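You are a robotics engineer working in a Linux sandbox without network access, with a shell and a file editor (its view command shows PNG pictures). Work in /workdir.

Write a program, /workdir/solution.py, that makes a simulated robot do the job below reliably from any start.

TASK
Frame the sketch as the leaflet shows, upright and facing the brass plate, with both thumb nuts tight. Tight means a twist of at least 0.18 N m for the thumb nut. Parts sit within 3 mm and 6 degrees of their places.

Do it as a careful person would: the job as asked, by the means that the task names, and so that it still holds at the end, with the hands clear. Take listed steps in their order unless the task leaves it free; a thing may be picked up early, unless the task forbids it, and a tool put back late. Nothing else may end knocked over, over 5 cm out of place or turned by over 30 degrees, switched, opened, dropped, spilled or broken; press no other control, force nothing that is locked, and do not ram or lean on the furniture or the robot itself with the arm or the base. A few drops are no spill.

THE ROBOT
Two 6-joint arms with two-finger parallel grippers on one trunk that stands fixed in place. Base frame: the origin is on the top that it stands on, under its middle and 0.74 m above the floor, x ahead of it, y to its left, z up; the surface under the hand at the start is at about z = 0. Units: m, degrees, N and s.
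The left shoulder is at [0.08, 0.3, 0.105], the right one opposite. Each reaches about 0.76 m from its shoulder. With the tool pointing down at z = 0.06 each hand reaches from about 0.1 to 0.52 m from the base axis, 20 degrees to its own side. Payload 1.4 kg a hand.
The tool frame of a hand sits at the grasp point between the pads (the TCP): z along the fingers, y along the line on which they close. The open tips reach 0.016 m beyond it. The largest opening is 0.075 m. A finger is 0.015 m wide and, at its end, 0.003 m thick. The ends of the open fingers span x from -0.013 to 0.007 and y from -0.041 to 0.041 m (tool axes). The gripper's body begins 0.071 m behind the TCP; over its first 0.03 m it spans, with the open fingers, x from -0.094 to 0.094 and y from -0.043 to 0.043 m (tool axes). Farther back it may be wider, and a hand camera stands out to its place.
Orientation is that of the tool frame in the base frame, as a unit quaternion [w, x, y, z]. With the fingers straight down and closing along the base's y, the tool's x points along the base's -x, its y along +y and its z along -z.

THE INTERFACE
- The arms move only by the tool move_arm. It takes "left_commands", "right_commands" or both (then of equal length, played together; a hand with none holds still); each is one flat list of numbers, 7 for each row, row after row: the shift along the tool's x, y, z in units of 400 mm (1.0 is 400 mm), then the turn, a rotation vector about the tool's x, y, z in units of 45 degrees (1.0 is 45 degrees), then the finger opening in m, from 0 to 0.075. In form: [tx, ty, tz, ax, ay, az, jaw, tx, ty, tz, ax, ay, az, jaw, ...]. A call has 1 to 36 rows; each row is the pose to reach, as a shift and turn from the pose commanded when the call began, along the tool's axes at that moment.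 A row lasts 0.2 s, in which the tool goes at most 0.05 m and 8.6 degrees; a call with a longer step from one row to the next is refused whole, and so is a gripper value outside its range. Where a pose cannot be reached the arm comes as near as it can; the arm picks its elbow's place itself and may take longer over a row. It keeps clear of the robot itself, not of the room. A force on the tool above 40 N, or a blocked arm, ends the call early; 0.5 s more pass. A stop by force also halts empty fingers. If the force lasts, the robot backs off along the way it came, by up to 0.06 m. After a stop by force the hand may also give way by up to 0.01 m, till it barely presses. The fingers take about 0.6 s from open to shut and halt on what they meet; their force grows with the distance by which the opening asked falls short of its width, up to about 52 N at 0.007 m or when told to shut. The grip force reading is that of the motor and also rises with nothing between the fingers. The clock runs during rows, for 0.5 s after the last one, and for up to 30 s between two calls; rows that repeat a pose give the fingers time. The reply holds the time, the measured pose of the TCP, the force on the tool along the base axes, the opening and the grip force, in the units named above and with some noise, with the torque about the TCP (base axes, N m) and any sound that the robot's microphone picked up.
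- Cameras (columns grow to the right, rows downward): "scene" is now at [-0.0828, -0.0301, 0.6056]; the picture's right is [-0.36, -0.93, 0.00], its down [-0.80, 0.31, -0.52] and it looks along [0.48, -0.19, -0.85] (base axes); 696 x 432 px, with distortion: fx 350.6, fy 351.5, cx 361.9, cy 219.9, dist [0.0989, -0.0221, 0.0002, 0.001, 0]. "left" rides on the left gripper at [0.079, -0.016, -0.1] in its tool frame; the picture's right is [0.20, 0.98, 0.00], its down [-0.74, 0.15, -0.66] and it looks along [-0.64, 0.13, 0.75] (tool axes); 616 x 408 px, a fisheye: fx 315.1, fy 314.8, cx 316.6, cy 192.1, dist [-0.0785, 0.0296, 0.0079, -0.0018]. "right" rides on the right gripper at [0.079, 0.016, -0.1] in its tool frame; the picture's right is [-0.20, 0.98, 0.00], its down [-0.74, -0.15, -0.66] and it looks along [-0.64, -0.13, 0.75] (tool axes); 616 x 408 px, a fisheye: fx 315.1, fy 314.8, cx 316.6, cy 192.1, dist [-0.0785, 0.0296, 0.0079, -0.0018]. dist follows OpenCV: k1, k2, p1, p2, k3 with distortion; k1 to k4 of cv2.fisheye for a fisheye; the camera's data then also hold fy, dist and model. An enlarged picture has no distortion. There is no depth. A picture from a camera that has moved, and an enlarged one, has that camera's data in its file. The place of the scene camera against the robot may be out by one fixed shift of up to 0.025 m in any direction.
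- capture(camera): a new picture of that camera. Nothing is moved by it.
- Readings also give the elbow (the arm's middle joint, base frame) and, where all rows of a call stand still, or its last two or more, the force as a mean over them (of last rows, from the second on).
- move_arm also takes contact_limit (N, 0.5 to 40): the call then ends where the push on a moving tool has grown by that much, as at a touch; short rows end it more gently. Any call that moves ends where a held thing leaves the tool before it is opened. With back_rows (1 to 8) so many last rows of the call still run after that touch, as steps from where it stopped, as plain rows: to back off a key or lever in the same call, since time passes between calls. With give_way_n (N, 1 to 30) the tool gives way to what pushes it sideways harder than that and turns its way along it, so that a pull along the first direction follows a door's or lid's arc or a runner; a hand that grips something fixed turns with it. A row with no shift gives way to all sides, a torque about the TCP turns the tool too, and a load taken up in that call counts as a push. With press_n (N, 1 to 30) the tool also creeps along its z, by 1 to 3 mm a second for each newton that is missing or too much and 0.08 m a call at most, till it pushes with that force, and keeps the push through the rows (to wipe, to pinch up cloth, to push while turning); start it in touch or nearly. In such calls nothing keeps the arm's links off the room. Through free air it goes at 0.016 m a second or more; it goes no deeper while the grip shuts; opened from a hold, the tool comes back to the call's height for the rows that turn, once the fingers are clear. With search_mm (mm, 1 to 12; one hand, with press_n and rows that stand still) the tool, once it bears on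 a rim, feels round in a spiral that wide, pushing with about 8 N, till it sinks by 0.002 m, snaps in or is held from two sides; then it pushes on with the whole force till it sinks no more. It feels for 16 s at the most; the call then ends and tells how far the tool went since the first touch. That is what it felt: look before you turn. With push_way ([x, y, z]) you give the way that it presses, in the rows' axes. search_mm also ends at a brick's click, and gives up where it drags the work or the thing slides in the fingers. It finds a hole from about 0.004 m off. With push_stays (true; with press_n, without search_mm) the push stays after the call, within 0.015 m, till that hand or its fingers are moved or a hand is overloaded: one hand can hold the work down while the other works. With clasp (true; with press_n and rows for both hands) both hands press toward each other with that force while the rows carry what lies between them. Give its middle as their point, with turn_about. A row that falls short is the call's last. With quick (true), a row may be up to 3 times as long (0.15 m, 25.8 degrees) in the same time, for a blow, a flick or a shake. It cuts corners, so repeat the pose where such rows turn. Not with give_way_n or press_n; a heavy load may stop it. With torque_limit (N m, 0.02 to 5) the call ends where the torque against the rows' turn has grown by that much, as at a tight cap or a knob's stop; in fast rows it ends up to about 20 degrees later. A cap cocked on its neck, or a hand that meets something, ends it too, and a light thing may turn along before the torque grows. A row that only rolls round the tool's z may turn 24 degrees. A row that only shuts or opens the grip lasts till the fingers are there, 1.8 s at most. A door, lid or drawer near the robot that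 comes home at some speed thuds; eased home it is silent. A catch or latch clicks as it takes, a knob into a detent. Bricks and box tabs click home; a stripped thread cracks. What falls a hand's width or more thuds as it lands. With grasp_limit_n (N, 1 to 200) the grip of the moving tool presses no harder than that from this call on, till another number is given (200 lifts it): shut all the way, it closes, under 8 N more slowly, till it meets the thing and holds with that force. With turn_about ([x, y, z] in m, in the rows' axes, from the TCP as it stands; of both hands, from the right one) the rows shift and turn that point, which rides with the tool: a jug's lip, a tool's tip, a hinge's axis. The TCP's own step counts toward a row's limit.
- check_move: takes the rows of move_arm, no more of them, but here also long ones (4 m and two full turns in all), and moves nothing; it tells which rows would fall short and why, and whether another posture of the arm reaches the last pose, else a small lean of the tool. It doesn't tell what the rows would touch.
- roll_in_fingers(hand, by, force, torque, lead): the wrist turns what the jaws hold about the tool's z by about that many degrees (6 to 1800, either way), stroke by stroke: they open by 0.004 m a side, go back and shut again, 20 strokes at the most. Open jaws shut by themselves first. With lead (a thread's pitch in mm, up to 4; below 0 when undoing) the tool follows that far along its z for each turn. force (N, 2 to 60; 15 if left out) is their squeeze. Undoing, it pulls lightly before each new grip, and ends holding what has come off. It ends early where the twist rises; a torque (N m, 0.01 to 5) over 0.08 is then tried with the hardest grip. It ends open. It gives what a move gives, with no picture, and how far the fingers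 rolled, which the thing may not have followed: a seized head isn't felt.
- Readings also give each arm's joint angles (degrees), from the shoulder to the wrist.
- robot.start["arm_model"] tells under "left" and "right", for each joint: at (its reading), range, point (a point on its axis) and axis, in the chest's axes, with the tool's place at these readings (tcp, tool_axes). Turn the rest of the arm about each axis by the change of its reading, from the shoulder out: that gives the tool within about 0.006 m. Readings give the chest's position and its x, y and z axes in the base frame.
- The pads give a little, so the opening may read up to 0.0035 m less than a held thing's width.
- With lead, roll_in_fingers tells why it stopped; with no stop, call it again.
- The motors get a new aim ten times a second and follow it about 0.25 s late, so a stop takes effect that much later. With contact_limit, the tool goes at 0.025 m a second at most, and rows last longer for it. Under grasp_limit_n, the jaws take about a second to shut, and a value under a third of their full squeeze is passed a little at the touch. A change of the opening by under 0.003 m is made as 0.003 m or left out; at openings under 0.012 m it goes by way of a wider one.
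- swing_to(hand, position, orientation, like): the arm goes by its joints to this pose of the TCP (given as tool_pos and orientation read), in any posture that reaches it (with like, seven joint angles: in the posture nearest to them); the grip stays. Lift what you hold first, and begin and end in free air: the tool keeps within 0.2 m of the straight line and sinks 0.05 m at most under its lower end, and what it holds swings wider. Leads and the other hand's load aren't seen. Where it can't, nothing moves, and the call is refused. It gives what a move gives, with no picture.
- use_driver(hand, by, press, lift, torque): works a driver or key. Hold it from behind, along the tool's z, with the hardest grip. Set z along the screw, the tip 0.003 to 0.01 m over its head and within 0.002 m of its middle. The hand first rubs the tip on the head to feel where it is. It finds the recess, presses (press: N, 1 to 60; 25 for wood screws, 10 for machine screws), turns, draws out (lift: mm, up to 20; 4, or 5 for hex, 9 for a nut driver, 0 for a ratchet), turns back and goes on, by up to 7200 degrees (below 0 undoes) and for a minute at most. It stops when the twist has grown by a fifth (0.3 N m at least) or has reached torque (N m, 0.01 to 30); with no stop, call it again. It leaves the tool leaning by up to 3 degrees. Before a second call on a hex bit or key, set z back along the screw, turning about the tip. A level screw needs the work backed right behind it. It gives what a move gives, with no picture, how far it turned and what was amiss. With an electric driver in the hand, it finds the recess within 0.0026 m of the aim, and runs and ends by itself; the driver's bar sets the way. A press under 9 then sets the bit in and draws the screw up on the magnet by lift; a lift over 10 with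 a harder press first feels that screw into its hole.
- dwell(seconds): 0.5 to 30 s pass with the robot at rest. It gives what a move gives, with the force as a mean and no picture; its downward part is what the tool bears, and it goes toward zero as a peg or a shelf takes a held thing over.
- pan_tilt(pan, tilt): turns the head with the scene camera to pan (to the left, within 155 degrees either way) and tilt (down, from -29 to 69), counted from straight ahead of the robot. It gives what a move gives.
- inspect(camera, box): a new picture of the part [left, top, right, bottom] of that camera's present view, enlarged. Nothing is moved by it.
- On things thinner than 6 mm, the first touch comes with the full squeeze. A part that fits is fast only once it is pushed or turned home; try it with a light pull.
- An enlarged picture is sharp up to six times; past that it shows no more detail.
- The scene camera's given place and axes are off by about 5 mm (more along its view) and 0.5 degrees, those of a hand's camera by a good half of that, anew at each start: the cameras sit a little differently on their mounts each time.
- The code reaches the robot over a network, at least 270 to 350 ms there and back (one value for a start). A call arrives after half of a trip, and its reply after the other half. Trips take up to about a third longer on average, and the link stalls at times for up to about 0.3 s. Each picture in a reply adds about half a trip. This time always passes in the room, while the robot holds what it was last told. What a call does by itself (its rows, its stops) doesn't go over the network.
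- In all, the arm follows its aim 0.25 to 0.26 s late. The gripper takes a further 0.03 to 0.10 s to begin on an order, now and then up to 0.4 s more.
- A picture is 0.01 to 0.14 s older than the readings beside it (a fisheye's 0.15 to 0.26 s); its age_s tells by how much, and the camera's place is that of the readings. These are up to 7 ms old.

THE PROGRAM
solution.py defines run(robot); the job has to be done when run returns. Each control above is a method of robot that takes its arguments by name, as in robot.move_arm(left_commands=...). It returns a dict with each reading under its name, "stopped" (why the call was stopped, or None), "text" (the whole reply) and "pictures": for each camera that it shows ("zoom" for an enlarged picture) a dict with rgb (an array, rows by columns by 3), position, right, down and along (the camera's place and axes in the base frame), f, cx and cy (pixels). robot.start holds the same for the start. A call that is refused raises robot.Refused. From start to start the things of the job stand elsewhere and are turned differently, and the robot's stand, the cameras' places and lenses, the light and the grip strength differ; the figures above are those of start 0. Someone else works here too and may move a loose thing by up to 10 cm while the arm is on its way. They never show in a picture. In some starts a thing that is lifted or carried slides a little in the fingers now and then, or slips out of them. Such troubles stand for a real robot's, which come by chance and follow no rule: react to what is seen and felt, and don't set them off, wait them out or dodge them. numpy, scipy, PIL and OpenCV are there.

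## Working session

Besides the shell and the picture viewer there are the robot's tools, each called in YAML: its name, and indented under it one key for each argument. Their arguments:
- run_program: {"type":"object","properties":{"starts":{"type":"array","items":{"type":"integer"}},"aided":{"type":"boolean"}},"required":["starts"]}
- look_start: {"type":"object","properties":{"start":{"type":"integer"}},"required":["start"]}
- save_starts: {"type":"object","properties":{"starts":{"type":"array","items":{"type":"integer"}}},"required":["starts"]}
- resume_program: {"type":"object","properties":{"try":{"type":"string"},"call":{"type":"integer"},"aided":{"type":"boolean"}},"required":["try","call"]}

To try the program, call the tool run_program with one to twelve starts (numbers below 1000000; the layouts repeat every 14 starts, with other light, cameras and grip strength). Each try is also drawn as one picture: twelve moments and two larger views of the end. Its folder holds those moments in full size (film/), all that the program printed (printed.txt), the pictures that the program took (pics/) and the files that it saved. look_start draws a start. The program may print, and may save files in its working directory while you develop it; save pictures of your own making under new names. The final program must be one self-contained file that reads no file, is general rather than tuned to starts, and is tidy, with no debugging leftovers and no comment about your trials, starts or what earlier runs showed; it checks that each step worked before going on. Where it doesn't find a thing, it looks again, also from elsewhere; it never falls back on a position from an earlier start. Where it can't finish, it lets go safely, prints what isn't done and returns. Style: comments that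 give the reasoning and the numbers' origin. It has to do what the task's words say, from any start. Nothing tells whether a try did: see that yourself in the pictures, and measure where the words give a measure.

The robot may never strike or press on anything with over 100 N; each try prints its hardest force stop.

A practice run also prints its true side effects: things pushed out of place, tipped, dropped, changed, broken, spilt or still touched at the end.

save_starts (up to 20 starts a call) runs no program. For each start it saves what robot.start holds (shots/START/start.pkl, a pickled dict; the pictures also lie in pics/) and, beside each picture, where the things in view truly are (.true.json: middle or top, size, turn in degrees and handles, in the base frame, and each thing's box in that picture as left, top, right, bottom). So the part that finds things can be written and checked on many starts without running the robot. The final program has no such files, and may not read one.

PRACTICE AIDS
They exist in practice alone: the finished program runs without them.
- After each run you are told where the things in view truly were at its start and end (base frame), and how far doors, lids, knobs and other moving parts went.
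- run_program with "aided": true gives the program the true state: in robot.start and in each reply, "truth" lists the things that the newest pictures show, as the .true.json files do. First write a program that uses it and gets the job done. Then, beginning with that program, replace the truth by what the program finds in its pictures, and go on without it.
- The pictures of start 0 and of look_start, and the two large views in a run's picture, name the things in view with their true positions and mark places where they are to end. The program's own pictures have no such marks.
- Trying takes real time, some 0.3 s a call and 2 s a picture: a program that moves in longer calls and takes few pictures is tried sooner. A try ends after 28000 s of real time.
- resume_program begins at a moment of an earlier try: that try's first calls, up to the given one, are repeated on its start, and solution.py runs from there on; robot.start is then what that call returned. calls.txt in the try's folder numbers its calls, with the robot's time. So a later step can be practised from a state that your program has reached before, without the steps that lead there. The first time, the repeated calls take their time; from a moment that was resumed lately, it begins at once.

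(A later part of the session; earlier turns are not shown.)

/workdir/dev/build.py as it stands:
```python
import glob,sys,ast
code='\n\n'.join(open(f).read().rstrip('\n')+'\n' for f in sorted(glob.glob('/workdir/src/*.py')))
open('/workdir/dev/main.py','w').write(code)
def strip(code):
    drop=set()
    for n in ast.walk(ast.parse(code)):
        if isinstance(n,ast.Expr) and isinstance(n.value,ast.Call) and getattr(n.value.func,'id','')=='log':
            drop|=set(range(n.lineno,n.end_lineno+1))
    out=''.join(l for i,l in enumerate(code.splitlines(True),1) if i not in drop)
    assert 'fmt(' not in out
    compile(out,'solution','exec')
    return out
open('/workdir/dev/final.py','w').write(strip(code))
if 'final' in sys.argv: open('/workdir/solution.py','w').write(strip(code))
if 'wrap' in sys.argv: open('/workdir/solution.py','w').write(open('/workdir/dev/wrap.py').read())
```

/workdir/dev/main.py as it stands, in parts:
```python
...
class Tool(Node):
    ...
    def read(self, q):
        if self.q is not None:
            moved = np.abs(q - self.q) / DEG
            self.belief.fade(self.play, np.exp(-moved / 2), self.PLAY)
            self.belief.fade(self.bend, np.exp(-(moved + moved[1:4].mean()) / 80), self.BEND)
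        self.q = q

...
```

View /workdir/runs/080_start247/film.png

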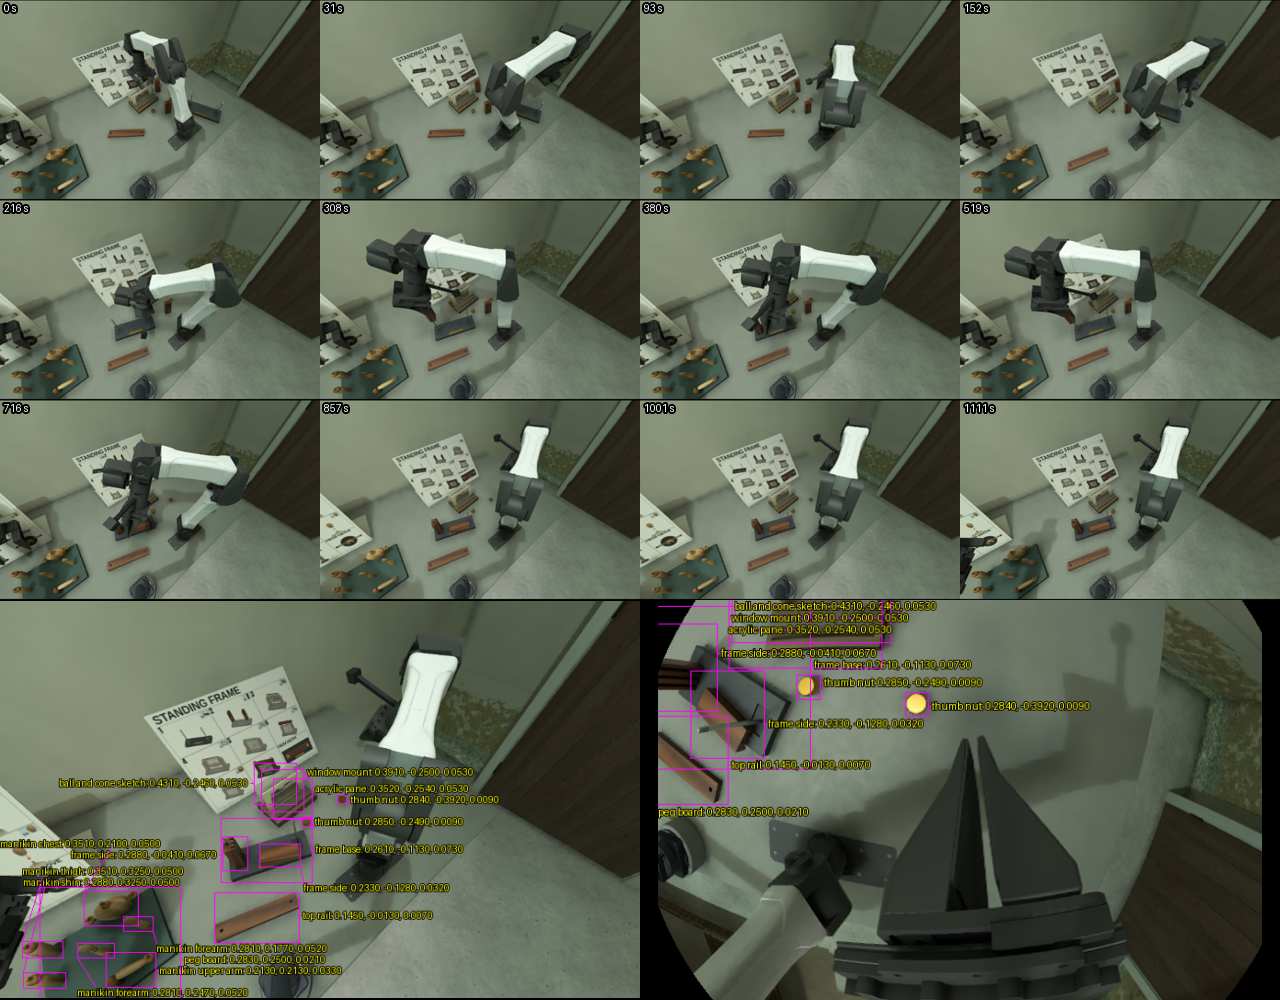

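```bash
cd /workdir && cp dev/wrap_plain.py dev/wrap.py && cat dev/wrap.py && python dev/build.py wrap && python dev/lint.py && cat dev/measure.py && cat dev/sm
```

```text
import sys; sys.path.insert(0,'/workdir/dev')
from harness import *
import resource
def run(robot):
    drive(robot); log('RSS',resource.getrusage(resource.RUSAGE_SELF).ru_maxrss//1024)
import numpy as np, sys
# start: base, side, side, sketch, mount, pane, rail, nut, nut  (x, y, z, yaw), copied from the run's reply
def report(D):
    for s, P in D.items():
        P = np.array(P, float); b = P[0]; a = np.radians(b[3])
        u = np.array([np.cos(a), np.sin(a)]); v = np.array([-u[1], u[0]])
        loc = np.array([[(p[:2]-b[:2])@u, (p[:2]-b[:2])@v, p[2]] for p in P[1:]])
        want = np.array([[np.sign(loc[0,0])*.076,0,.067],[np.sign(loc[1,0])*.076,0,.067],[0,.011,.068],[0,0,.068],[0,-.011,.068],[0,0,.125],[np.sign(loc[6,0])*.079,0,.141],[np.sign(loc[7,0])*.079,0,.141]])
        err = np.linalg.norm(loc-want, axis=1)*1000
        w = lambda d, m: abs((d+m/2) % m - m/2)
        ang = [w(P[i,3]-b[3]-(0 if loc[i-1,0]>0 else 180), 360) for i in (1,2)] + [w(P[i,3]-b[3],360) for i in (3,4,5)] + [w(P[6,3]-b[3],180)]
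        print(s, 'worst mm %.1f' % err.max(), 'worst deg %.0f' % max(ang), np.round(err,1))
D = {
300:[(.187,-.043,.073,-85),(.194,-.119,.067,-86),(.18,.033,.067,96),(.198,-.041,.068,-85),(.187,-.043,.068,-85),(.176,-.044,.068,-85),(.186,-.043,.125,-85),(.194,-.121,.141,0),(.179,.036,.141,0)],
301:[(.159,-.016,.073,-88),(.161,-.092,.067,-89),(.156,.06,.067,93),(.17,-.015,.068,-88),(.159,-.016,.068,-88),(.148,-.016,.068,-88),(.158,-.015,.125,-88),(.156,.063,.141,0),(.162,-.095,.141,0)],
302:[(.171,-.044,.073,-139),(.229,.006,.067,40),(.114,-.094,.067,-138),(.179,-.053,.068,-139),(.172,-.044,.068,-139),(.164,-.036,.068,-139),(.171,-.044,.125,41),(.112,-.096,.141,0),(.231,.007,.141,0)],
303:[(.264,-.109,.073,-110),(.237,-.18,.067,-111),(.29,-.038,.067,71),(.275,-.112,.068,-110),(.264,-.109,.068,-110),(.254,-.105,.068,-110),(.263,-.108,.125,69),(.236,-.183,.141,0),(.291,-.035,.141,0)],
304:[(.141,-.025,.073,-79),(.155,-.1,.067,-79),(.127,.05,.067,101),(.152,-.024,.068,-80),(.141,-.025,.068,-80),(.13,-.026,.068,-80),(.141,-.025,.125,-80),(.155,-.103,.141,0),(.126,.053,.141,0)],
305:[(.249,-.087,.073,-108),(.272,-.014,.067,73),(.225,-.159,.067,-107),(.259,-.09,.068,-108),(.249,-.087,.068,-108),(.238,-.084,.068,-108),(.248,-.086,.125,72),(.224,-.162,.141,0),(.273,-.012,.141,0)],
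306:[(.207,-.084,.073,-90),(.208,-.008,.067,90),(.206,-.16,.067,-91),(.218,-.084,.068,-91),(.207,-.083,.068,-91),(.196,-.083,.068,-91),(.207,-.084,.125,89),(.208,-.005,.141,0),(.206,-.163,.141,0)],
307:[(.214,-.036,.073,-99),(.227,.039,.067,81),(.202,-.111,.067,-98),(.225,-.038,.068,-100),(.214,-.037,.068,-100),(.203,-.035,.068,-100),(.214,-.036,.125,-100),(.201,-.114,.141,0),(.227,.042,.141,0)],
308:[(.211,-.08,.073,-112),(.239,-.01,.067,69),(.183,-.151,.067,-112),(.222,-.084,.068,-111),(.212,-.08,.068,-111),(.201,-.076,.068,-111),(.211,-.081,.125,68),(.182,-.154,.141,0),(.24,-.007,.141,0)],
309:[(.251,-.125,.073,-92),(.254,-.049,.067,90),(.249,-.201,.067,-93),(.262,-.125,.068,-92),(.251,-.125,.068,-92),(.24,-.125,.068,-92),(.251,-.126,.125,88),(.249,-.204,.141,0),(.254,-.046,.141,0)],
310:[(.177,-.041,.073,-129),(.129,-.1,.067,-129),(.225,.018,.067,51),(.185,-.049,.068,-129),(.177,-.041,.068,-129),(.168,-.034,.068,-129),(.176,-.041,.125,51),(.127,-.102,.141,0),(.227,.02,.141,0)],
}
if __name__ == '__main__': report(D)
#!/bin/bash
# summary of a run: sm RUN
for d in /workdir/runs/$1_start*; do echo "== $(basename $d): $(grep -E 'STEP' $d/log.txt | sed -E 's/\[([0-9]+) ([0-9]+)s\] STEP (.*)/\1/' | tr '\n' ' ') $(tail -1 $d/log.txt | cut -c1-14)"; grep -E "SABOT|TROUBLE|UNFIN|CRASH|DONE|move_arm \|" $d/log.txt | cut -c1-${2:-170} | uniq -f2 -c | head -${3:-14}; done
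```

run_program:
  starts: [233,235,400,401,402,403,404,405,406,407,408]
  aided: true

```text
start 233: the program ran to its end; ended at 1913 s after 761 calls; force stops 0; side effects: none; picture: runs/081_start233/film.png
truly, at the start (base frame, m): frame base middle [0.098, -0.477, 0.073], turned -154.0 degrees; frame side middle [0.227, -0.316, 0.051], turned -16.0 degrees; frame side middle [0.405, -0.376, 0.051], turned 152.0 degrees; ball and cone sketch middle [0.431, -0.246, 0.053], turned -84.0 degrees; window mount middle [0.391, -0.25, 0.053], turned -84.0 degrees; acrylic pane middle [0.352, -0.254, 0.053], turned -84.0 degrees; top rail middle [0.263, -0.06, 0.007], turned 52.0 degrees; thumb nut middle [0.285, -0.249, 0.009], turned 156.0 degrees; thumb nut middle [0.284, -0.392, 0.009], turned 85.0 degrees; manikin thigh middle [0.351, 0.325, 0.05], turned -90.0 degrees; manikin chest middle [0.351, 0.21, 0.05], turned -90.0 degrees; sheet rack middle [0.389, -0.25, 0.012], turned -84.0 degrees; manikin shin middle [0.288, 0.325, 0.05], turned -90.0 degrees; manikin forearm middle [0.281, 0.247, 0.052], turned -90.0 degrees; peg board middle [0.283, 0.25, 0.021], turned -90.0 degrees; manikin forearm middle [0.281, 0.177, 0.052], turned -90.0 degrees
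truly, at the end (base frame, m): frame base middle [0.172, -0.035, 0.073], turned -129.0 degrees; frame side middle [0.124, -0.094, 0.067], turned -130.0 degrees; frame side middle [0.22, 0.024, 0.067], turned 52.0 degrees; ball and cone sketch middle [0.18, -0.042, 0.068], turned -129.0 degrees; window mount middle [0.172, -0.035, 0.068], turned -129.0 degrees; acrylic pane middle [0.163, -0.029, 0.068], turned -129.0 degrees; top rail middle [0.171, -0.035, 0.125], turned 51.0 degrees; thumb nut middle [0.122, -0.097, 0.141], turned 152.0 degrees; thumb nut middle [0.222, 0.026, 0.141], turned 124.0 degrees; manikin thigh middle [0.351, 0.325, 0.05], turned -90.0 degrees; manikin chest middle [0.351, 0.21, 0.05], turned -90.0 degrees; manikin shin middle [0.288, 0.325, 0.05], turned -90.0 degrees; manikin forearm middle [0.281, 0.247, 0.052], turned -90.0 degrees; peg board middle [0.283, 0.25, 0.021], turned -90.0 degrees; manikin forearm middle [0.281, 0.177, 0.052], turned -90.0 degrees; manikin upper arm middle [0.213, 0.213, 0.033], turned -90.0 degrees

start 235: the program ran to its end; ended at 1654 s after 837 calls; force stops 0; side effects: none; picture: runs/081_start235/film.png
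truly, at the start (base frame, m): frame base middle [0.376, -0.448, 0.073], turned -99.0 degrees; frame side middle [0.249, -0.407, 0.051], turned 87.0 degrees; frame side middle [0.171, -0.445, 0.051], turned 64.0 degrees; ball and cone sketch middle [0.415, -0.197, 0.053], turned -107.0 degrees; window mount middle [0.382, -0.186, 0.053], turned -107.0 degrees; acrylic pane middle [0.344, -0.175, 0.053], turned -107.0 degrees; top rail middle [0.131, -0.124, 0.007], turned 21.0 degrees; thumb nut middle [0.216, -0.243, 0.009], turned 114.0 degrees; thumb nut middle [0.27, -0.493, 0.009], turned 30.0 degrees; manikin thigh middle [0.351, 0.325, 0.05], turned -90.0 degrees; manikin chest middle [0.351, 0.21, 0.05], turned -90.0 degrees; manikin shin middle [0.288, 0.325, 0.05], turned -90.0 degrees; manikin forearm middle [0.281, 0.247, 0.052], turned -90.0 degrees; peg board middle [0.283, 0.25, 0.021], turned -90.0 degrees; manikin forearm middle [0.281, 0.177, 0.052], turned -90.0 degrees; manikin upper arm middle [0.213, 0.213, 0.033], turned -90.0 degrees
truly, at the end (base frame, m): frame base middle [0.252, -0.091, 0.073], turned -108.0 degrees; frame side middle [0.276, -0.018, 0.067], turned 72.0 degrees; frame side middle [0.228, -0.163, 0.067], turned -108.0 degrees; ball and cone sketch middle [0.262, -0.094, 0.068], turned -108.0 degrees; window mount middle [0.251, -0.091, 0.068], turned -108.0 degrees; acrylic pane middle [0.241, -0.087, 0.068], turned -108.0 degrees; top rail middle [0.251, -0.091, 0.125], turned 72.0 degrees; thumb nut middle [0.228, -0.166, 0.141], turned -179.0 degrees; thumb nut middle [0.276, -0.016, 0.141], turned 119.0 degrees; manikin thigh middle [0.351, 0.325, 0.05], turned -90.0 degrees; manikin chest middle [0.351, 0.21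, 0.05], turned -90.0 degrees; manikin shin middle [0.288, 0.325, 0.05], turned -90.0 degrees; manikin forearm middle [0.281, 0.247, 0.052], turned -90.0 degrees; peg board middle [0.283, 0.25, 0.021], turned -90.0 degrees; manikin forearm middle [0.281, 0.177, 0.052], turned -90.0 degrees; manikin upper arm middle [0.213, 0.213, 0.033], turned -90.0 degrees

start 400: the program ran to its end; ended at 1506 s after 668 calls; force stops 0; side effects: none; picture: runs/081_start400/film.png
truly, at the start (base frame, m): frame base middle [0.174, -0.122, 0.073], turned -144.0 degrees; frame side middle [0.363, -0.299, 0.051], turned 34.0 degrees; frame side middle [0.424, -0.243, 0.051], turned 13.0 degrees; ball and cone sketch middle [0.411, -0.089, 0.053], turned -87.0 degrees; window mount middle [0.371, -0.091, 0.053], turned -87.0 degrees; acrylic pane middle [0.331, -0.094, 0.053], turned -87.0 degrees; top rail middle [0.264, 0.147, 0.007], turned -9.0 degrees; thumb nut middle [0.235, -0.301, 0.009], turned -58.0 degrees; thumb nut middle [0.292, -0.272, 0.009], turned 122.0 degrees; manikin chest middle [0.351, 0.41, 0.05], turned -90.0 degrees; manikin forearm middle [0.281, 0.377, 0.052], turned -90.0 degrees; manikin forearm middle [0.281, 0.447, 0.052], turned -90.0 degrees; framing leaflet middle [0.575, -0.176, 0.133], turned -87.0 degrees; peg board middle [0.283, 0.45, 0.021], turned -90.0 degrees; sheet rack middle [0.369, -0.092, 0.012], turned -87.0 degrees; manikin upper arm middle [0.213, 0.413, 0.033], turned -90.0 degrees
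truly, at the end (base frame, m): frame base middle [0.181, -0.034, 0.073], turned -139.0 degrees; frame side middle [0.124, -0.084, 0.067], turned -139.0 degrees; frame side middle [0.239, 0.016, 0.067], turned 41.0 degrees; ball and cone sketch middle [0.189, -0.042, 0.068], turned -139.0 degrees; window mount middle [0.181, -0.034, 0.068], turned -139.0 degrees; acrylic pane middle [0.173, -0.026, 0.068], turned -139.0 degrees; top rail middle [0.181, -0.033, 0.125], turned 41.0 degrees; thumb nut middle [0.122, -0.086, 0.141], turned -22.0 degrees; thumb nut middle [0.241, 0.018, 0.141], turned 126.0 degrees; manikin chest middle [0.351, 0.41, 0.05], turned -90.0 degrees; manikin forearm middle [0.281, 0.377, 0.052], turned -90.0 degrees; manikin forearm middle [0.281, 0.447, 0.052], turned -90.0 degrees; peg board middle [0.283, 0.45, 0.021], turned -90.0 degrees; manikin upper arm middle [0.213, 0.413, 0.033], turned -90.0 degrees; manikin thigh middle [0.351, 0.525, 0.05], turned -90.0 degrees; manikin shin middle [0.288, 0.525, 0.05], turned -90.0 degrees

start 401: the program ran to its end; ended at 1738 s after 733 calls; force stops 0; side effects: none; picture: runs/081_start401/film.png
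truly, at the start (base frame, m): frame base middle [0.098, -0.477, 0.073], turned -154.0 degrees; frame side middle [0.227, -0.316, 0.051], turned -16.0 degrees; frame side middle [0.405, -0.376, 0.051], turned 152.0 degrees; ball and cone sketch middle [0.431, -0.246, 0.053], turned -84.0 degrees; window mount middle [0.391, -0.25, 0.053], turned -84.0 degrees; acrylic pane middle [0.352, -0.254, 0.053], turned -84.0 degrees; top rail middle [0.263, -0.06, 0.007], turned 52.0 degrees; thumb nut middle [0.285, -0.249, 0.009], turned 156.0 degrees; thumb nut middle [0.284, -0.392, 0.009], turned 85.0 degrees; manikin thigh middle [0.351, 0.325, 0.05], turned -90.0 degrees; manikin chest middle [0.351, 0.21, 0.05], turned -90.0 degrees; sheet rack middle [0.389, -0.25, 0.012], turned -84.0 degrees; manikin shin middle [0.288, 0.325, 0.05], turned -90.0 degrees; manikin forearm middle [0.281, 0.247, 0.052], turned -90.0 degrees; peg board middle [0.283, 0.25, 0.021], turned -90.0 degrees; manikin forearm middle [0.281, 0.177, 0.052], turned -90.0 degrees
truly, at the end (base frame, m): frame base middle [0.169, -0.033, 0.073], turned -127.0 degrees; frame side middle [0.123, -0.094, 0.067], turned -128.0 degrees; frame side middle [0.215, 0.027, 0.067], turned 54.0 degrees; ball and cone sketch middle [0.177, -0.04, 0.068], turned -127.0 degrees; window mount middle [0.168, -0.034, 0.068], turned -127.0 degrees; acrylic pane middle [0.16, -0.027, 0.068], turned -127.0 degrees; top rail middle [0.168, -0.032, 0.125], turned 53.0 degrees; thumb nut middle [0.121, -0.096, 0.141], turned 161.0 degrees; thumb nut middle [0.216, 0.03, 0.141], turned 116.0 degrees; manikin thigh middle [0.351, 0.325, 0.05], turned -90.0 degrees; manikin chest middle [0.351, 0.21, 0.05], turned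 -90.0 degrees; manikin shin middle [0.288, 0.325, 0.05], turned -90.0 degrees; manikin forearm middle [0.281, 0.247, 0.052], turned -90.0 degrees; peg board middle [0.283, 0.25, 0.021], turned -90.0 degrees; manikin forearm middle [0.281, 0.177, 0.052], turned -90.0 degrees; manikin upper arm middle [0.213, 0.213, 0.033], turned -90.0 degrees

start 402: the program ran to its end; ended at 1543 s after 677 calls; force stops 0; side effects: none; picture: runs/081_start402/film.png
truly, at the start (base frame, m): frame base middle [0.159, -0.002, 0.073], turned -68.0 degrees; frame side middle [0.129, -0.394, 0.051], turned 55.0 degrees; frame side middle [0.179, -0.459, 0.051], turned -10.0 degrees; ball and cone sketch middle [0.403, -0.247, 0.053], turned -85.0 degrees; window mount middle [0.368, -0.25, 0.053], turned -85.0 degrees; acrylic pane middle [0.328, -0.253, 0.053], turned -85.0 degrees; top rail middle [0.292, -0.04, 0.007], turned -98.0 degrees; thumb nut middle [0.255, -0.284, 0.009], turned 93.0 degrees; thumb nut middle [0.278, -0.416, 0.009], turned 83.0 degrees; manikin chest middle [0.351, 0.26, 0.05], turned -90.0 degrees; manikin thigh middle [0.351, 0.375, 0.05], turned -90.0 degrees; sheet rack middle [0.366, -0.25, 0.012], turned -85.0 degrees; manikin forearm middle [0.281, 0.297, 0.052], turned -90.0 degrees; manikin forearm middle [0.281, 0.227, 0.052], turned -90.0 degrees; manikin shin middle [0.288, 0.375, 0.05], turned -90.0 degrees; peg board middle [0.283, 0.3, 0.021], turned -90.0 degrees
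truly, at the end (base frame, m): frame base middle [0.138, -0.033, 0.073], turned -84.0 degrees; frame side middle [0.147, -0.108, 0.067], turned -84.0 degrees; frame side middle [0.13, 0.043, 0.067], turned 98.0 degrees; ball and cone sketch middle [0.15, -0.032, 0.068], turned -84.0 degrees; window mount middle [0.138, -0.033, 0.068], turned -84.0 degrees; acrylic pane middle [0.128, -0.034, 0.068], turned -84.0 degrees; top rail middle [0.138, -0.032, 0.125], turned -84.0 degrees; thumb nut middle [0.147, -0.111, 0.141], turned 171.0 degrees; thumb nut middle [0.129, 0.046, 0.141], turned 163.0 degrees; manikin chest middle [0.351, 0.26, 0.05], turned -90.0 degrees; manikin thigh middle [0.351, 0.375, 0.05], turned -90.0 degrees; manikin forearm middle [0.281, 0.297, 0.052], turned -90.0 degrees; manikin shin middle [0.288, 0.375, 0.05], turned -90.0 degrees; manikin forearm middle [0.281, 0.227, 0.052], turned -90.0 degrees; peg board middle [0.283, 0.3, 0.021], turned -90.0 degrees; manikin upper arm middle [0.213, 0.263, 0.033], turned -90.0 degrees

start 403: the program ran to its end; ended at 2085 s after 917 calls; force stops 0; side effects: none; picture: runs/081_start403/film.png
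truly, at the start (base frame, m): frame base middle [0.376, -0.448, 0.073], turned -99.0 degrees; frame side middle [0.249, -0.407, 0.051], turned 87.0 degrees; frame side middle [0.171, -0.445, 0.051], turned 64.0 degrees; ball and cone sketch middle [0.415, -0.197, 0.053], turned -107.0 degrees; window mount middle [0.382, -0.186, 0.053], turned -107.0 degrees; acrylic pane middle [0.344, -0.175, 0.053], turned -107.0 degrees; top rail middle [0.131, -0.124, 0.007], turned 21.0 degrees; thumb nut middle [0.216, -0.243, 0.009], turned 114.0 degrees; thumb nut middle [0.27, -0.493, 0.009], turned 30.0 degrees; manikin thigh middle [0.351, 0.325, 0.05], turned -90.0 degrees; manikin chest middle [0.351, 0.21, 0.05], turned -90.0 degrees; manikin shin middle [0.288, 0.325, 0.05], turned -90.0 degrees; manikin forearm middle [0.281, 0.247, 0.052], turned -90.0 degrees; peg board middle [0.283, 0.25, 0.021], turned -90.0 degrees; manikin forearm middle [0.281, 0.177, 0.052], turned -90.0 degrees; manikin upper arm middle [0.213, 0.213, 0.033], turned -90.0 degrees
truly, at the end (base frame, m): frame base middle [0.261, -0.072, 0.073], turned -106.0 degrees; frame side middle [0.283, 0.001, 0.067], turned 74.0 degrees; frame side middle [0.24, -0.145, 0.067], turned -107.0 degrees; ball and cone sketch middle [0.272, -0.075, 0.068], turned -106.0 degrees; window mount middle [0.262, -0.072, 0.068], turned -106.0 degrees; acrylic pane middle [0.251, -0.068, 0.068], turned -106.0 degrees; top rail middle [0.261, -0.072, 0.125], turned 73.0 degrees; thumb nut middle [0.239, -0.148, 0.141], turned 179.0 degrees; thumb nut middle [0.284, 0.004, 0.141], turned 114.0 degrees; manikin thigh middle [0.351, 0.325, 0.05], turned -90.0 degrees; manikin chest middle [0.351, 0.21,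 0.05], turned -90.0 degrees; manikin shin middle [0.288, 0.325, 0.05], turned -90.0 degrees; manikin forearm middle [0.281, 0.247, 0.052], turned -90.0 degrees; peg board middle [0.283, 0.25, 0.021], turned -90.0 degrees; manikin forearm middle [0.281, 0.177, 0.052], turned -90.0 degrees; manikin upper arm middle [0.213, 0.213, 0.033], turned -90.0 degrees

start 404: the program ran to its end; ended at 2175 s after 973 calls; force stops 0; side effects: none; picture: runs/081_start404/film.png
truly, at the start (base frame, m): frame base middle [0.201, -0.204, 0.073], turned -89.0 degrees; frame side middle [0.221, -0.051, 0.051], turned 113.0 degrees; frame side middle [0.108, -0.141, 0.051], turned -176.0 degrees; ball and cone sketch middle [0.377, -0.148, 0.053], turned -93.0 degrees; window mount middle [0.337, -0.147, 0.053], turned -93.0 degrees; acrylic pane middle [0.297, -0.145, 0.053], turned -93.0 degrees; top rail middle [0.168, 0.085, 0.007], turned 21.0 degrees; thumb nut middle [0.356, -0.273, 0.009], turned -49.0 degrees; thumb nut middle [0.26, -0.418, 0.009], turned 142.0 degrees; manikin chest middle [0.301, 0.26, 0.05], turned -90.0 degrees; manikin thigh middle [0.301, 0.375, 0.05], turned -90.0 degrees; manikin forearm middle [0.231, 0.297, 0.052], turned -90.0 degrees; manikin shin middle [0.238, 0.375, 0.05], turned -90.0 degrees; manikin forearm middle [0.231, 0.227, 0.052], turned -90.0 degrees; sheet rack middle [0.335, -0.147, 0.012], turned -93.0 degrees; peg board middle [0.233, 0.3, 0.021], turned -90.0 degrees
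truly, at the end (base frame, m): frame base middle [0.206, -0.084, 0.073], turned -91.0 degrees; frame side middle [0.204, -0.159, 0.067], turned -91.0 degrees; frame side middle [0.208, -0.008, 0.067], turned 88.0 degrees; ball and cone sketch middle [0.217, -0.083, 0.068], turned -92.0 degrees; window mount middle [0.206, -0.083, 0.068], turned -92.0 degrees; acrylic pane middle [0.195, -0.082, 0.068], turned -92.0 degrees; top rail middle [0.207, -0.083, 0.125], turned 88.0 degrees; thumb nut middle [0.204, -0.163, 0.141], turned -5.0 degrees; thumb nut middle [0.208, -0.005, 0.141], turned -17.0 degrees; manikin chest middle [0.301, 0.26, 0.05], turned -90.0 degrees; manikin thigh middle [0.301, 0.375, 0.05], turned -90.0 degrees; manikin forearm middle [0.231, 0.297, 0.052], turned -90.0 degrees; manikin shin middle [0.238, 0.375, 0.05], turned -90.0 degrees; manikin forearm middle [0.231, 0.227, 0.052], turned -90.0 degrees; peg board middle [0.233, 0.3, 0.021], turned -90.0 degrees; manikin leaflet middle [0.519, 0.49, 0.133], turned -90.0 degrees

start 405: the program ran to its end; ended at 1907 s after 802 calls; force stops 0; side effects: none; picture: runs/081_start405/film.png
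truly, at the start (base frame, m): frame base middle [0.19, -0.1, 0.073], turned -99.0 degrees; frame side middle [0.329, -0.316, 0.051], turned -21.0 degrees; frame side middle [0.389, -0.367, 0.051], turned -34.0 degrees; ball and cone sketch middle [0.384, -0.115, 0.053], turned -73.0 degrees; window mount middle [0.346, -0.126, 0.053], turned -73.0 degrees; acrylic pane middle [0.308, -0.138, 0.053], turned -73.0 degrees; top rail middle [0.247, 0.132, 0.007], turned 163.0 degrees; thumb nut middle [0.1, -0.073, 0.009], turned 51.0 degrees; thumb nut middle [0.281, -0.276, 0.009], turned 174.0 degrees; manikin chest middle [0.301, 0.36, 0.05], turned -90.0 degrees; framing leaflet middle [0.552, -0.213, 0.133], turned -88.0 degrees; manikin forearm middle [0.231, 0.327, 0.052], turned -90.0 degrees; manikin forearm middle [0.231, 0.397, 0.052], turned -90.0 degrees; sheet rack middle [0.344, -0.127, 0.012], turned -73.0 degrees; manikin thigh middle [0.301, 0.475, 0.05], turned -90.0 degrees; peg board middle [0.233, 0.4, 0.021], turned -90.0 degrees
truly, at the end (base frame, m): frame base middle [0.201, -0.041, 0.073], turned -96.0 degrees; frame side middle [0.21, 0.034, 0.067], turned 84.0 degrees; frame side middle [0.193, -0.117, 0.067], turned -97.0 degrees; ball and cone sketch middle [0.212, -0.043, 0.068], turned -96.0 degrees; window mount middle [0.201, -0.042, 0.068], turned -96.0 degrees; acrylic pane middle [0.19, -0.04, 0.068], turned -96.0 degrees; top rail middle [0.201, -0.042, 0.125], turned 83.0 degrees; thumb nut middle [0.21, 0.037, 0.141], turned 32.0 degrees; thumb nut middle [0.192, -0.12, 0.141], turned -121.0 degrees; manikin shin middle [0.238, 0.475, 0.05], turned -90.0 degrees; manikin thigh middle [0.301, 0.475, 0.05], turned -90.0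 degrees; manikin forearm middle [0.231, 0.397, 0.052], turned -90.0 degrees; sheet rack middle [0.344, -0.127, 0.012], turned -73.0 degrees; manikin upper arm middle [0.163, 0.363, 0.033], turned -90.0 degrees; manikin stand middle [0.2, 0.59, 0.086], turned -90.0 degrees; peg board middle [0.233, 0.4, 0.021], turned -90.0 degrees

start 406: the program ran to its end; ended at 1647 s after 817 calls; force stops 0; side effects: none; picture: runs/081_start406/film.png
truly, at the start (base frame, m): frame base middle [0.248, -0.14, 0.073], turned -89.0 degrees; frame side middle [0.163, -0.452, 0.051], turned -73.0 degrees; frame side middle [0.151, -0.144, 0.018], turned 126.0 degrees; ball and cone sketch middle [0.419, -0.072, 0.053], turned -84.0 degrees; window mount middle [0.379, -0.076, 0.053], turned -84.0 degrees; acrylic pane middle [0.34, -0.08, 0.053], turned -84.0 degrees; top rail middle [0.186, 0.103, 0.007], turned -9.0 degrees; thumb nut middle [0.113, -0.113, 0.009], turned -145.0 degrees; thumb nut middle [0.361, -0.305, 0.009], turned 15.0 degrees; manikin chest middle [0.351, 0.31, 0.05], turned -90.0 degrees; manikin forearm middle [0.281, 0.277, 0.052], turned -90.0 degrees; manikin forearm middle [0.281, 0.347, 0.052], turned -90.0 degrees; manikin thigh middle [0.351, 0.425, 0.05], turned -90.0 degrees; peg board middle [0.283, 0.35, 0.021], turned -90.0 degrees; manikin shin middle [0.288, 0.425, 0.05], turned -90.0 degrees; manikin upper arm middle [0.213, 0.313, 0.033], turned -90.0 degrees
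truly, at the end (base frame, m): frame base middle [0.201, -0.084, 0.073], turned -107.0 degrees; frame side middle [0.223, -0.011, 0.067], turned 73.0 degrees; frame side middle [0.179, -0.157, 0.067], turned -107.0 degrees; ball and cone sketch middle [0.212, -0.087, 0.068], turned -107.0 degrees; window mount middle [0.201, -0.083, 0.068], turned -107.0 degrees; acrylic pane middle [0.19, -0.08, 0.068], turned -107.0 degrees; top rail middle [0.201, -0.085, 0.125], turned 73.0 degrees; thumb nut middle [0.179, -0.16, 0.141], turned 124.0 degrees; thumb nut middle [0.224, -0.009, 0.141], turned 44.0 degrees; manikin chest middle [0.351, 0.31, 0.05], turned -90.0 degrees; manikin forearm middle [0.281, 0.277, 0.052], turned -90.0 degrees; manikin forearm middle [0.281, 0.347, 0.052], turned -90.0 degrees; manikin thigh middle [0.351, 0.425, 0.05], turned -90.0 degrees; peg board middle [0.283, 0.35, 0.021], turned -90.0 degrees; manikin shin middle [0.288, 0.425, 0.05], turned -90.0 degrees; manikin upper arm middle [0.213, 0.313, 0.033], turned -90.0 degrees

start 407: the program ran to its end; ended at 1591 s after 728 calls; force stops 0; side effects: none; picture: runs/081_start407/film.png
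truly, at the start (base frame, m): frame base middle [0.252, -0.126, 0.073], turned -91.0 degrees; frame side middle [0.225, -0.462, 0.051], turned -70.0 degrees; frame side middle [0.159, -0.19, 0.051], turned 119.0 degrees; ball and cone sketch middle [0.41, -0.13, 0.053], turned -90.0 degrees; window mount middle [0.37, -0.13, 0.053], turned -90.0 degrees; acrylic pane middle [0.33, -0.13, 0.053], turned -90.0 degrees; top rail middle [0.246, 0.094, 0.007], turned 103.0 degrees; thumb nut middle [0.428, -0.281, 0.009], turned -163.0 degrees; thumb nut middle [0.285, -0.401, 0.009], turned -113.0 degrees; manikin chest middle [0.351, 0.31, 0.05], turned -90.0 degrees; manikin forearm middle [0.281, 0.277, 0.052], turned -90.0 degrees; manikin forearm middle [0.281, 0.347, 0.052], turned -90.0 degrees; sheet rack middle [0.368, -0.13, 0.012], turned -90.0 degrees; manikin thigh middle [0.351, 0.425, 0.05], turned -90.0 degrees; peg board middle [0.283, 0.35, 0.021], turned -90.0 degrees; manikin shin middle [0.288, 0.425, 0.05], turned -90.0 degrees
truly, at the end (base frame, m): frame base middle [0.25, -0.125, 0.073], turned -93.0 degrees; frame side middle [0.253, -0.049, 0.067], turned 89.0 degrees; frame side middle [0.246, -0.201, 0.067], turned -93.0 degrees; ball and cone sketch middle [0.261, -0.125, 0.068], turned -93.0 degrees; window mount middle [0.25, -0.125, 0.068], turned -93.0 degrees; acrylic pane middle [0.238, -0.124, 0.068], turned -93.0 degrees; top rail middle [0.249, -0.125, 0.125], turned 87.0 degrees; thumb nut middle [0.246, -0.204, 0.141], turned -113.0 degrees; thumb nut middle [0.253, -0.046, 0.141], turned -33.0 degrees; manikin chest middle [0.351, 0.31, 0.05], turned -90.0 degrees; manikin forearm middle [0.281, 0.277, 0.052], turned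 -90.0 degrees; manikin forearm middle [0.281, 0.347, 0.052], turned -90.0 degrees; manikin thigh middle [0.351, 0.425, 0.05], turned -90.0 degrees; peg board middle [0.283, 0.35, 0.021], turned -90.0 degrees; manikin shin middle [0.288, 0.425, 0.05], turned -90.0 degrees; manikin upper arm middle [0.213, 0.313, 0.033], turned -90.0 degrees

start 408: the program ran to its end; ended at 1680 s after 788 calls; force stops 0; side effects: none; picture: runs/081_start408/film.png
truly, at the start (base frame, m): frame base middle [0.167, -0.143, 0.073], turned 97.0 degrees; frame side middle [0.201, -0.331, 0.051], turned 18.0 degrees; frame side middle [0.37, -0.305, 0.051], turned -101.0 degrees; ball and cone sketch middle [0.412, -0.08, 0.053], turned -99.0 degrees; window mount middle [0.372, -0.074, 0.053], turned -99.0 degrees; acrylic pane middle [0.333, -0.068, 0.053], turned -99.0 degrees; top rail middle [0.291, 0.148, 0.007], turned -23.0 degrees; thumb nut middle [0.332, -0.226, 0.009], turned 137.0 degrees; thumb nut middle [0.19, 0.019, 0.009], turned 31.0 degrees; manikin chest middle [0.351, 0.41, 0.05], turned -90.0 degrees; manikin forearm middle [0.281, 0.377, 0.052], turned -90.0 degrees; manikin forearm middle [0.281, 0.447, 0.052], turned -90.0 degrees; peg board middle [0.283, 0.45, 0.021], turned -90.0 degrees; manikin upper arm middle [0.213, 0.413, 0.033], turned -90.0 degrees; manikin thigh middle [0.351, 0.525, 0.05], turned -90.0 degrees; sheet rack middle [0.37, -0.074, 0.012], turned -99.0 degrees
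truly, at the end (base frame, m): frame base middle [0.163, -0.063, 0.073], turned -139.0 degrees; frame side middle [0.106, -0.113, 0.067], turned -140.0 degrees; frame side middle [0.22, -0.013, 0.067], turned 42.0 degrees; ball and cone sketch middle [0.171, -0.072, 0.068], turned -139.0 degrees; window mount middle [0.163, -0.064, 0.068], turned -139.0 degrees; acrylic pane middle [0.156, -0.055, 0.068], turned -139.0 degrees; top rail middle [0.163, -0.063, 0.125], turned 41.0 degrees; thumb nut middle [0.223, -0.011, 0.141], turned 130.0 degrees; thumb nut middle [0.104, -0.115, 0.141], turned 36.0 degrees; manikin shin middle [0.288, 0.525, 0.05], turned -90.0 degrees; manikin forearm middle [0.281, 0.447, 0.052], turned -90.0 degrees; manikin upper arm middle [0.213, 0.413, 0.033], turned -90.0 degrees; manikin forearm middle [0.281, 0.377, 0.052], turned -90.0 degrees; manikin thigh middle [0.351, 0.525, 0.05], turned -90.0 degrees; peg board middle [0.283, 0.45, 0.021], turned -90.0 degrees; manikin chest middle [0.351, 0.41, 0.05], turned -90.0 degrees
```

```bash
cd /workdir && dev/sm 081 150 && grep -h "confirm.*base" runs/081_start{233,235,401,403}/log.txt | cut -c1-130; cat dev/ends.py
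```

```text
== 081_start233: 24 97 188 239 272 311 350 383 433 591 623  [761 1629s] RS
      1 [760 1627s] DONE
== 081_start235: 25 139 264 327 361 402 437 471 538 665 709  [837 1411s] RS
      1 [836 1410s] DONE
== 081_start400: 22 48 87 139 170 207 239 268 345 485 540  [668 1347s] RS
      1 [667 1345s] DONE
== 081_start401: 24 97 171 221 257 286 330 365 416 565 597  [733 1526s] RS
      1 [731 1523s] DONE
== 081_start402: 25 46 107 176 208 242 273 310 361 502 540  [677 1353s] RS
      1 [676 1351s] DONE
== 081_start403: 26 141 259 325 365 410 447 487 561 696 776  [917 1622s] RS
      1 [915 1619s] DONE
== 081_start404: 23 64 273 345 378 417 447 498 666 793 838  [973 1654s] RS
      1 [120 329s] move_arm | stopped in row 12 (right hand): the held thing left the tool; the comm [0.2083, -0.0073, 0.2341] | right joints allow a turn abo
      1 [120 329s] TROUBLE stopped in row 12 (right hand): the held thing left the tool; the commanded pose is now the measured one
      1 [537 957s] move_arm | stopped in row 19 (right hand): the held thing left the tool; the comm [0.2711, -0.2639, 0.1582] | right joints allow a turn abo
      1 [537 957s] TROUBLE stopped in row 19 (right hand): the held thing left the tool; the commanded pose is now the measured one
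      1 [593 1004s] move_arm | stopped in row 9 (right hand): the held thing left the tool; the comma [0.2608, -0.2493, 0.1926] | right joints allow a turn ab
      1 [593 1004s] TROUBLE stopped in row 9 (right hand): the held thing left the tool; the commanded pose is now the measured one
      1 [800 1383s] TROUBLE the thumb nut isn't where it was
      1 [971 1652s] DONE
== 081_start405: 22 47 101 152 196 253 297 431 499 642 676  [802 1537s] RS
      1 [317 815s] TROUBLE the top rail isn't where it was
      1 [801 1536s] DONE
== 081_start406: 24 65 150 210 245 282 313 425 477 627 664  [817 1445s] RS
      1 [815 1442s] DONE
== 081_start407: 24 30 139 243 274 305 357 396 436 564 589  [728 1368s] RS
      1 [726 1365s] DONE
== 081_start408: 24 91 170 259 290 322 358 420 469 604 650  [788 1417s] RS
      1 [787 1415s] DONE
[6 10s]   confirm scene base False [  88. -476.    0.] [ 0.  0. 24.] rests 1 e426/q0.88/s1/c0.84 e411/q0.85/s1/c0.70
[17 30s]   confirm scene base True [  88. -484.    0.] [ 0.  0. 24.] rests 1 e500/q0.92/s2/c0.86 e467/q0.91/s2/c1.00
[7 12s]   confirm scene base True [ 376. -456.    0.] [ 0.  0. 90.] rests 1 e447/q0.94/s7/c0.97 e427/q0.86/s7/c0.95
[6 7s]   confirm scene base False [ 308. -156.    0.] [  0.   0. 114.] rests 1 e2/q0.40/s15/c0.75 e-81/q0.32/s2/c0.84
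[17 26s]   confirm scene base True [  76. -488.    0.] [ 0.  0. 24.] rests 1 e591/q0.92/s2/c0.90 e536/q0.87/s2/c0.92
[7 11s]   confirm scene base False [ 368. -436.    0.] [ 0.  0. 78.] rests 1 e522/q0.90/s5/c0.93 e482/q0.80/s5/c0.98
[18 35s]   confirm scene base True [ 380. -452.    0.] [ 0.  0. 78.] rests 1 e1116/q0.89/s1/c0.88 e943/q0.82/s1/c0.86
import glob, cv2, numpy as np, os, sys
tiles=[]
for d in sorted(glob.glob('runs/%s_start*'%sys.argv[1])):
    f=sorted(glob.glob(d+'/film/*.png'))[-1]
    im=cv2.imread(f); b,g,r=cv2.split(im.astype(float))
    m=((r>1.3*g)&(r>50)).astype(np.uint8); m[:100]=0; m[:,:200]=0; m[:,480:]=0
    n,l,st,c=cv2.connectedComponentsWithStats(m); k=1+np.argmax(st[1:,4]); x,y=c[k].astype(int)
    h,w=im.shape[:2]; x=int(np.clip(x,80,w-80)); y=int(np.clip(y+12,60,h-60))
    t=cv2.resize(im[y-60:y+60,x-80:x+80],(400,300),interpolation=cv2.INTER_CUBIC)
    t=np.clip(t*1.5,0,255).astype(np.uint8)
    cv2.putText(t,d[-3:],(4,18),0,.6,(0,255,255),2); tiles.append(t)
while len(tiles)%4: tiles.append(np.zeros_like(tiles[0]))
cv2.imwrite('/tmp/ends.png',np.vstack([np.hstack(tiles[i:i+4]) for i in range(0,len(tiles),4)]))
```

```bash
cd /workdir && python - <<'E'
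import glob,re,collections
seen=set(); rows=[]; starts=set()
for f in sorted(glob.glob('runs/0[4-8]*/log.txt')):
    run,start=f.split('/')[1].split('_start'); L=open(f).read().split('\n'); step=None; last=None; took=None
    if any('INJECT' in l or 'SABOT' in l for l in L): inj=True
    else: inj=False
    if any('STEP base' in l for l in L) and any('STEP tight' in l for l in L): starts.add(start)
    for i,l in enumerate(L):
        if ' STEP ' in l: step=l.split('STEP ')[1]
        if '] width ' in l: took=int(l[1:].split()[0]); w=l.split('width ')[1][:6]
        if 'TROUBLE' in l and ('left the tool' in l or "isn't in the fingers" in l or 'slid down' in l):
            call=int(l[1:].split()[0]); key=(start,step,call-(took or 0))
            if key in seen: continue
            seen.add(key); rows.append((step,w if took else None,call-(took or 0),run,start,'INJ' if inj else '',l.split('TROUBLE ')[1][-78:-38] if 'left the' in l else l.split('TROUBLE ')[1][:50]))
rows.sort(key=lambda r:(str(r[0]),r[2]))
for r in rows: print(*r)
print(len(starts))
E
```

```text
base 0.035  1 051 107  and): the held thing left the tool; the 
base 0.0049 1 056 135  and): the held thing left the tool; the 
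base 0.0352 1 073 230  and): the held thing left the tool; the 
base 0.0349 1 080 235 INJ and): the held thing left the tool; the 
base 0.0051 3 048 107  and): the held thing left the tool; the 
base 0.0351 3 056 138  and): the held thing left the tool; the 
base 0.0052 6 076 232 INJ the base has slid down in the fingers
base 0.0051 7 042 9  the base isn't in the fingers as it was
base 0.0051 8 057 138 INJ the base has slid down in the fingers
base 0.0051 12 057 143 INJ the base has slid down in the fingers
base 0.0052 14 057 148 INJ the base isn't in the fingers as it was
base 0.0051 15 042 9  the base isn't in the fingers as it was
base 0.0051 22 042 9  the base isn't in the fingers as it was
base 0.0051 29 042 9  the base isn't in the fingers as it was
base 0.0051 29 057 146 INJ the base isn't in the fingers as it was
base 0.0051 31 056 142  the base isn't in the fingers as it was
base 0.0051 36 042 9  the base isn't in the fingers as it was
base 0.0051 43 042 9  the base isn't in the fingers as it was
base 0.0051 51 042 9  the base isn't in the fingers as it was
base 0.0051 55 056 142  the base isn't in the fingers as it was
base 0.0051 59 042 9  the base isn't in the fingers as it was
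base 0.0051 79 056 142  the base isn't in the fingers as it was
base 0.0051 103 056 142  the base isn't in the fingers as it was
base 0.0051 127 056 142  the base isn't in the fingers as it was
base 0.0051 151 056 142  the base isn't in the fingers as it was
first side 0.0351 4 076 237 INJ and): the held thing left the tool; the 
first side 0.035  11 069 206  and): the held thing left the tool; the 
first side 0.035  12 081 404  and): the held thing left the tool; the 
first side 0.0351 14 057 138 INJ and): the held thing left the tool; the 
first side 0.0351 48 053 131  and): the held thing left the tool; the 
first thumb nut 0.0245 1 053 125  and): the held thing left the tool; the 
first thumb nut 0.0248 1 072 218  and): the held thing left the tool; the 
first thumb nut 0.0248 1 073 225  and): the held thing left the tool; the 
first thumb nut 0.0248 3 041 4  and): the held thing left the tool; the 
first thumb nut 0.0248 3 068 190  and): the held thing left the tool; the 
first thumb nut 0.0245 3 081 404  and): the held thing left the tool; the 
pane 0.0018 1 051 107  and): the held thing left the tool; the 
pane 0.0018 73 042 11  the pane isn't in the fingers as it was
pane 0.0018 95 042 11  the pane isn't in the fingers as it was
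pane 0.0018 113 042 11  the pane isn't in the fingers as it was
pane 0.0018 122 042 11  the pane isn't in the fingers as it was
second side 0.0353 3 057 149 INJ and): the held thing left the tool; the 
second side 0.0351 3 077 237  and): the held thing left the tool; the 
second side 0.035  4 076 234 INJ and): the held thing left the tool; the 
second side 0.0235 4 077 237  and): the held thing left the tool; the 
second side 0.0235 6 077 237  and): the held thing left the tool; the 
second side 0.0351 9 076 237 INJ and): the held thing left the tool; the 
second side 0.0352 42 048 107  and): the held thing left the tool; the 
second thumb nut 0.0248 1 073 225  and): the held thing left the tool; the 
second thumb nut 0.0248 3 041 3  and): the held thing left the tool; the 
second thumb nut 0.0248 3 051 117  and): the held thing left the tool; the 
second thumb nut 0.024  3 053 125  and): the held thing left the tool; the 
second thumb nut 0.0243 3 063 152  and): the held thing left the tool; the 
second thumb nut 0.0242 4 051 117  and): the held thing left the tool; the 
second thumb nut 0.0248 57 041 4  and): the held thing left the tool; the 
tightening it 0.0246 178 068 195  and): the held thing left the tool; the 
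tightening it 0.0246 200 068 195  and): the held thing left the tool; the 
tightening it 0.0246 233 068 195  and): the held thing left the tool; the 
tightening it 0.0245 263 068 195  and): the held thing left the tool; the 
top rail 0.0351 1 041 3  and): the held thing left the tool; the 
top rail 0.0353 1 073 218  and): the held thing left the tool; the 
top rail 0.0347 3 048 105  and): the held thing left the tool; the 
top rail 0.035  3 056 135  and): the held thing left the tool; the 
top rail 0.035  3 058 153 INJ and): the held thing left the tool; the 
top rail 0.0349 3 066 170  and): the held thing left the tool; the 
top rail 0.035  11 058 160 INJ and): the held thing left the tool; the 
top rail 0.0354 24 080 245 INJ and): the held thing left the tool; the 
121
```

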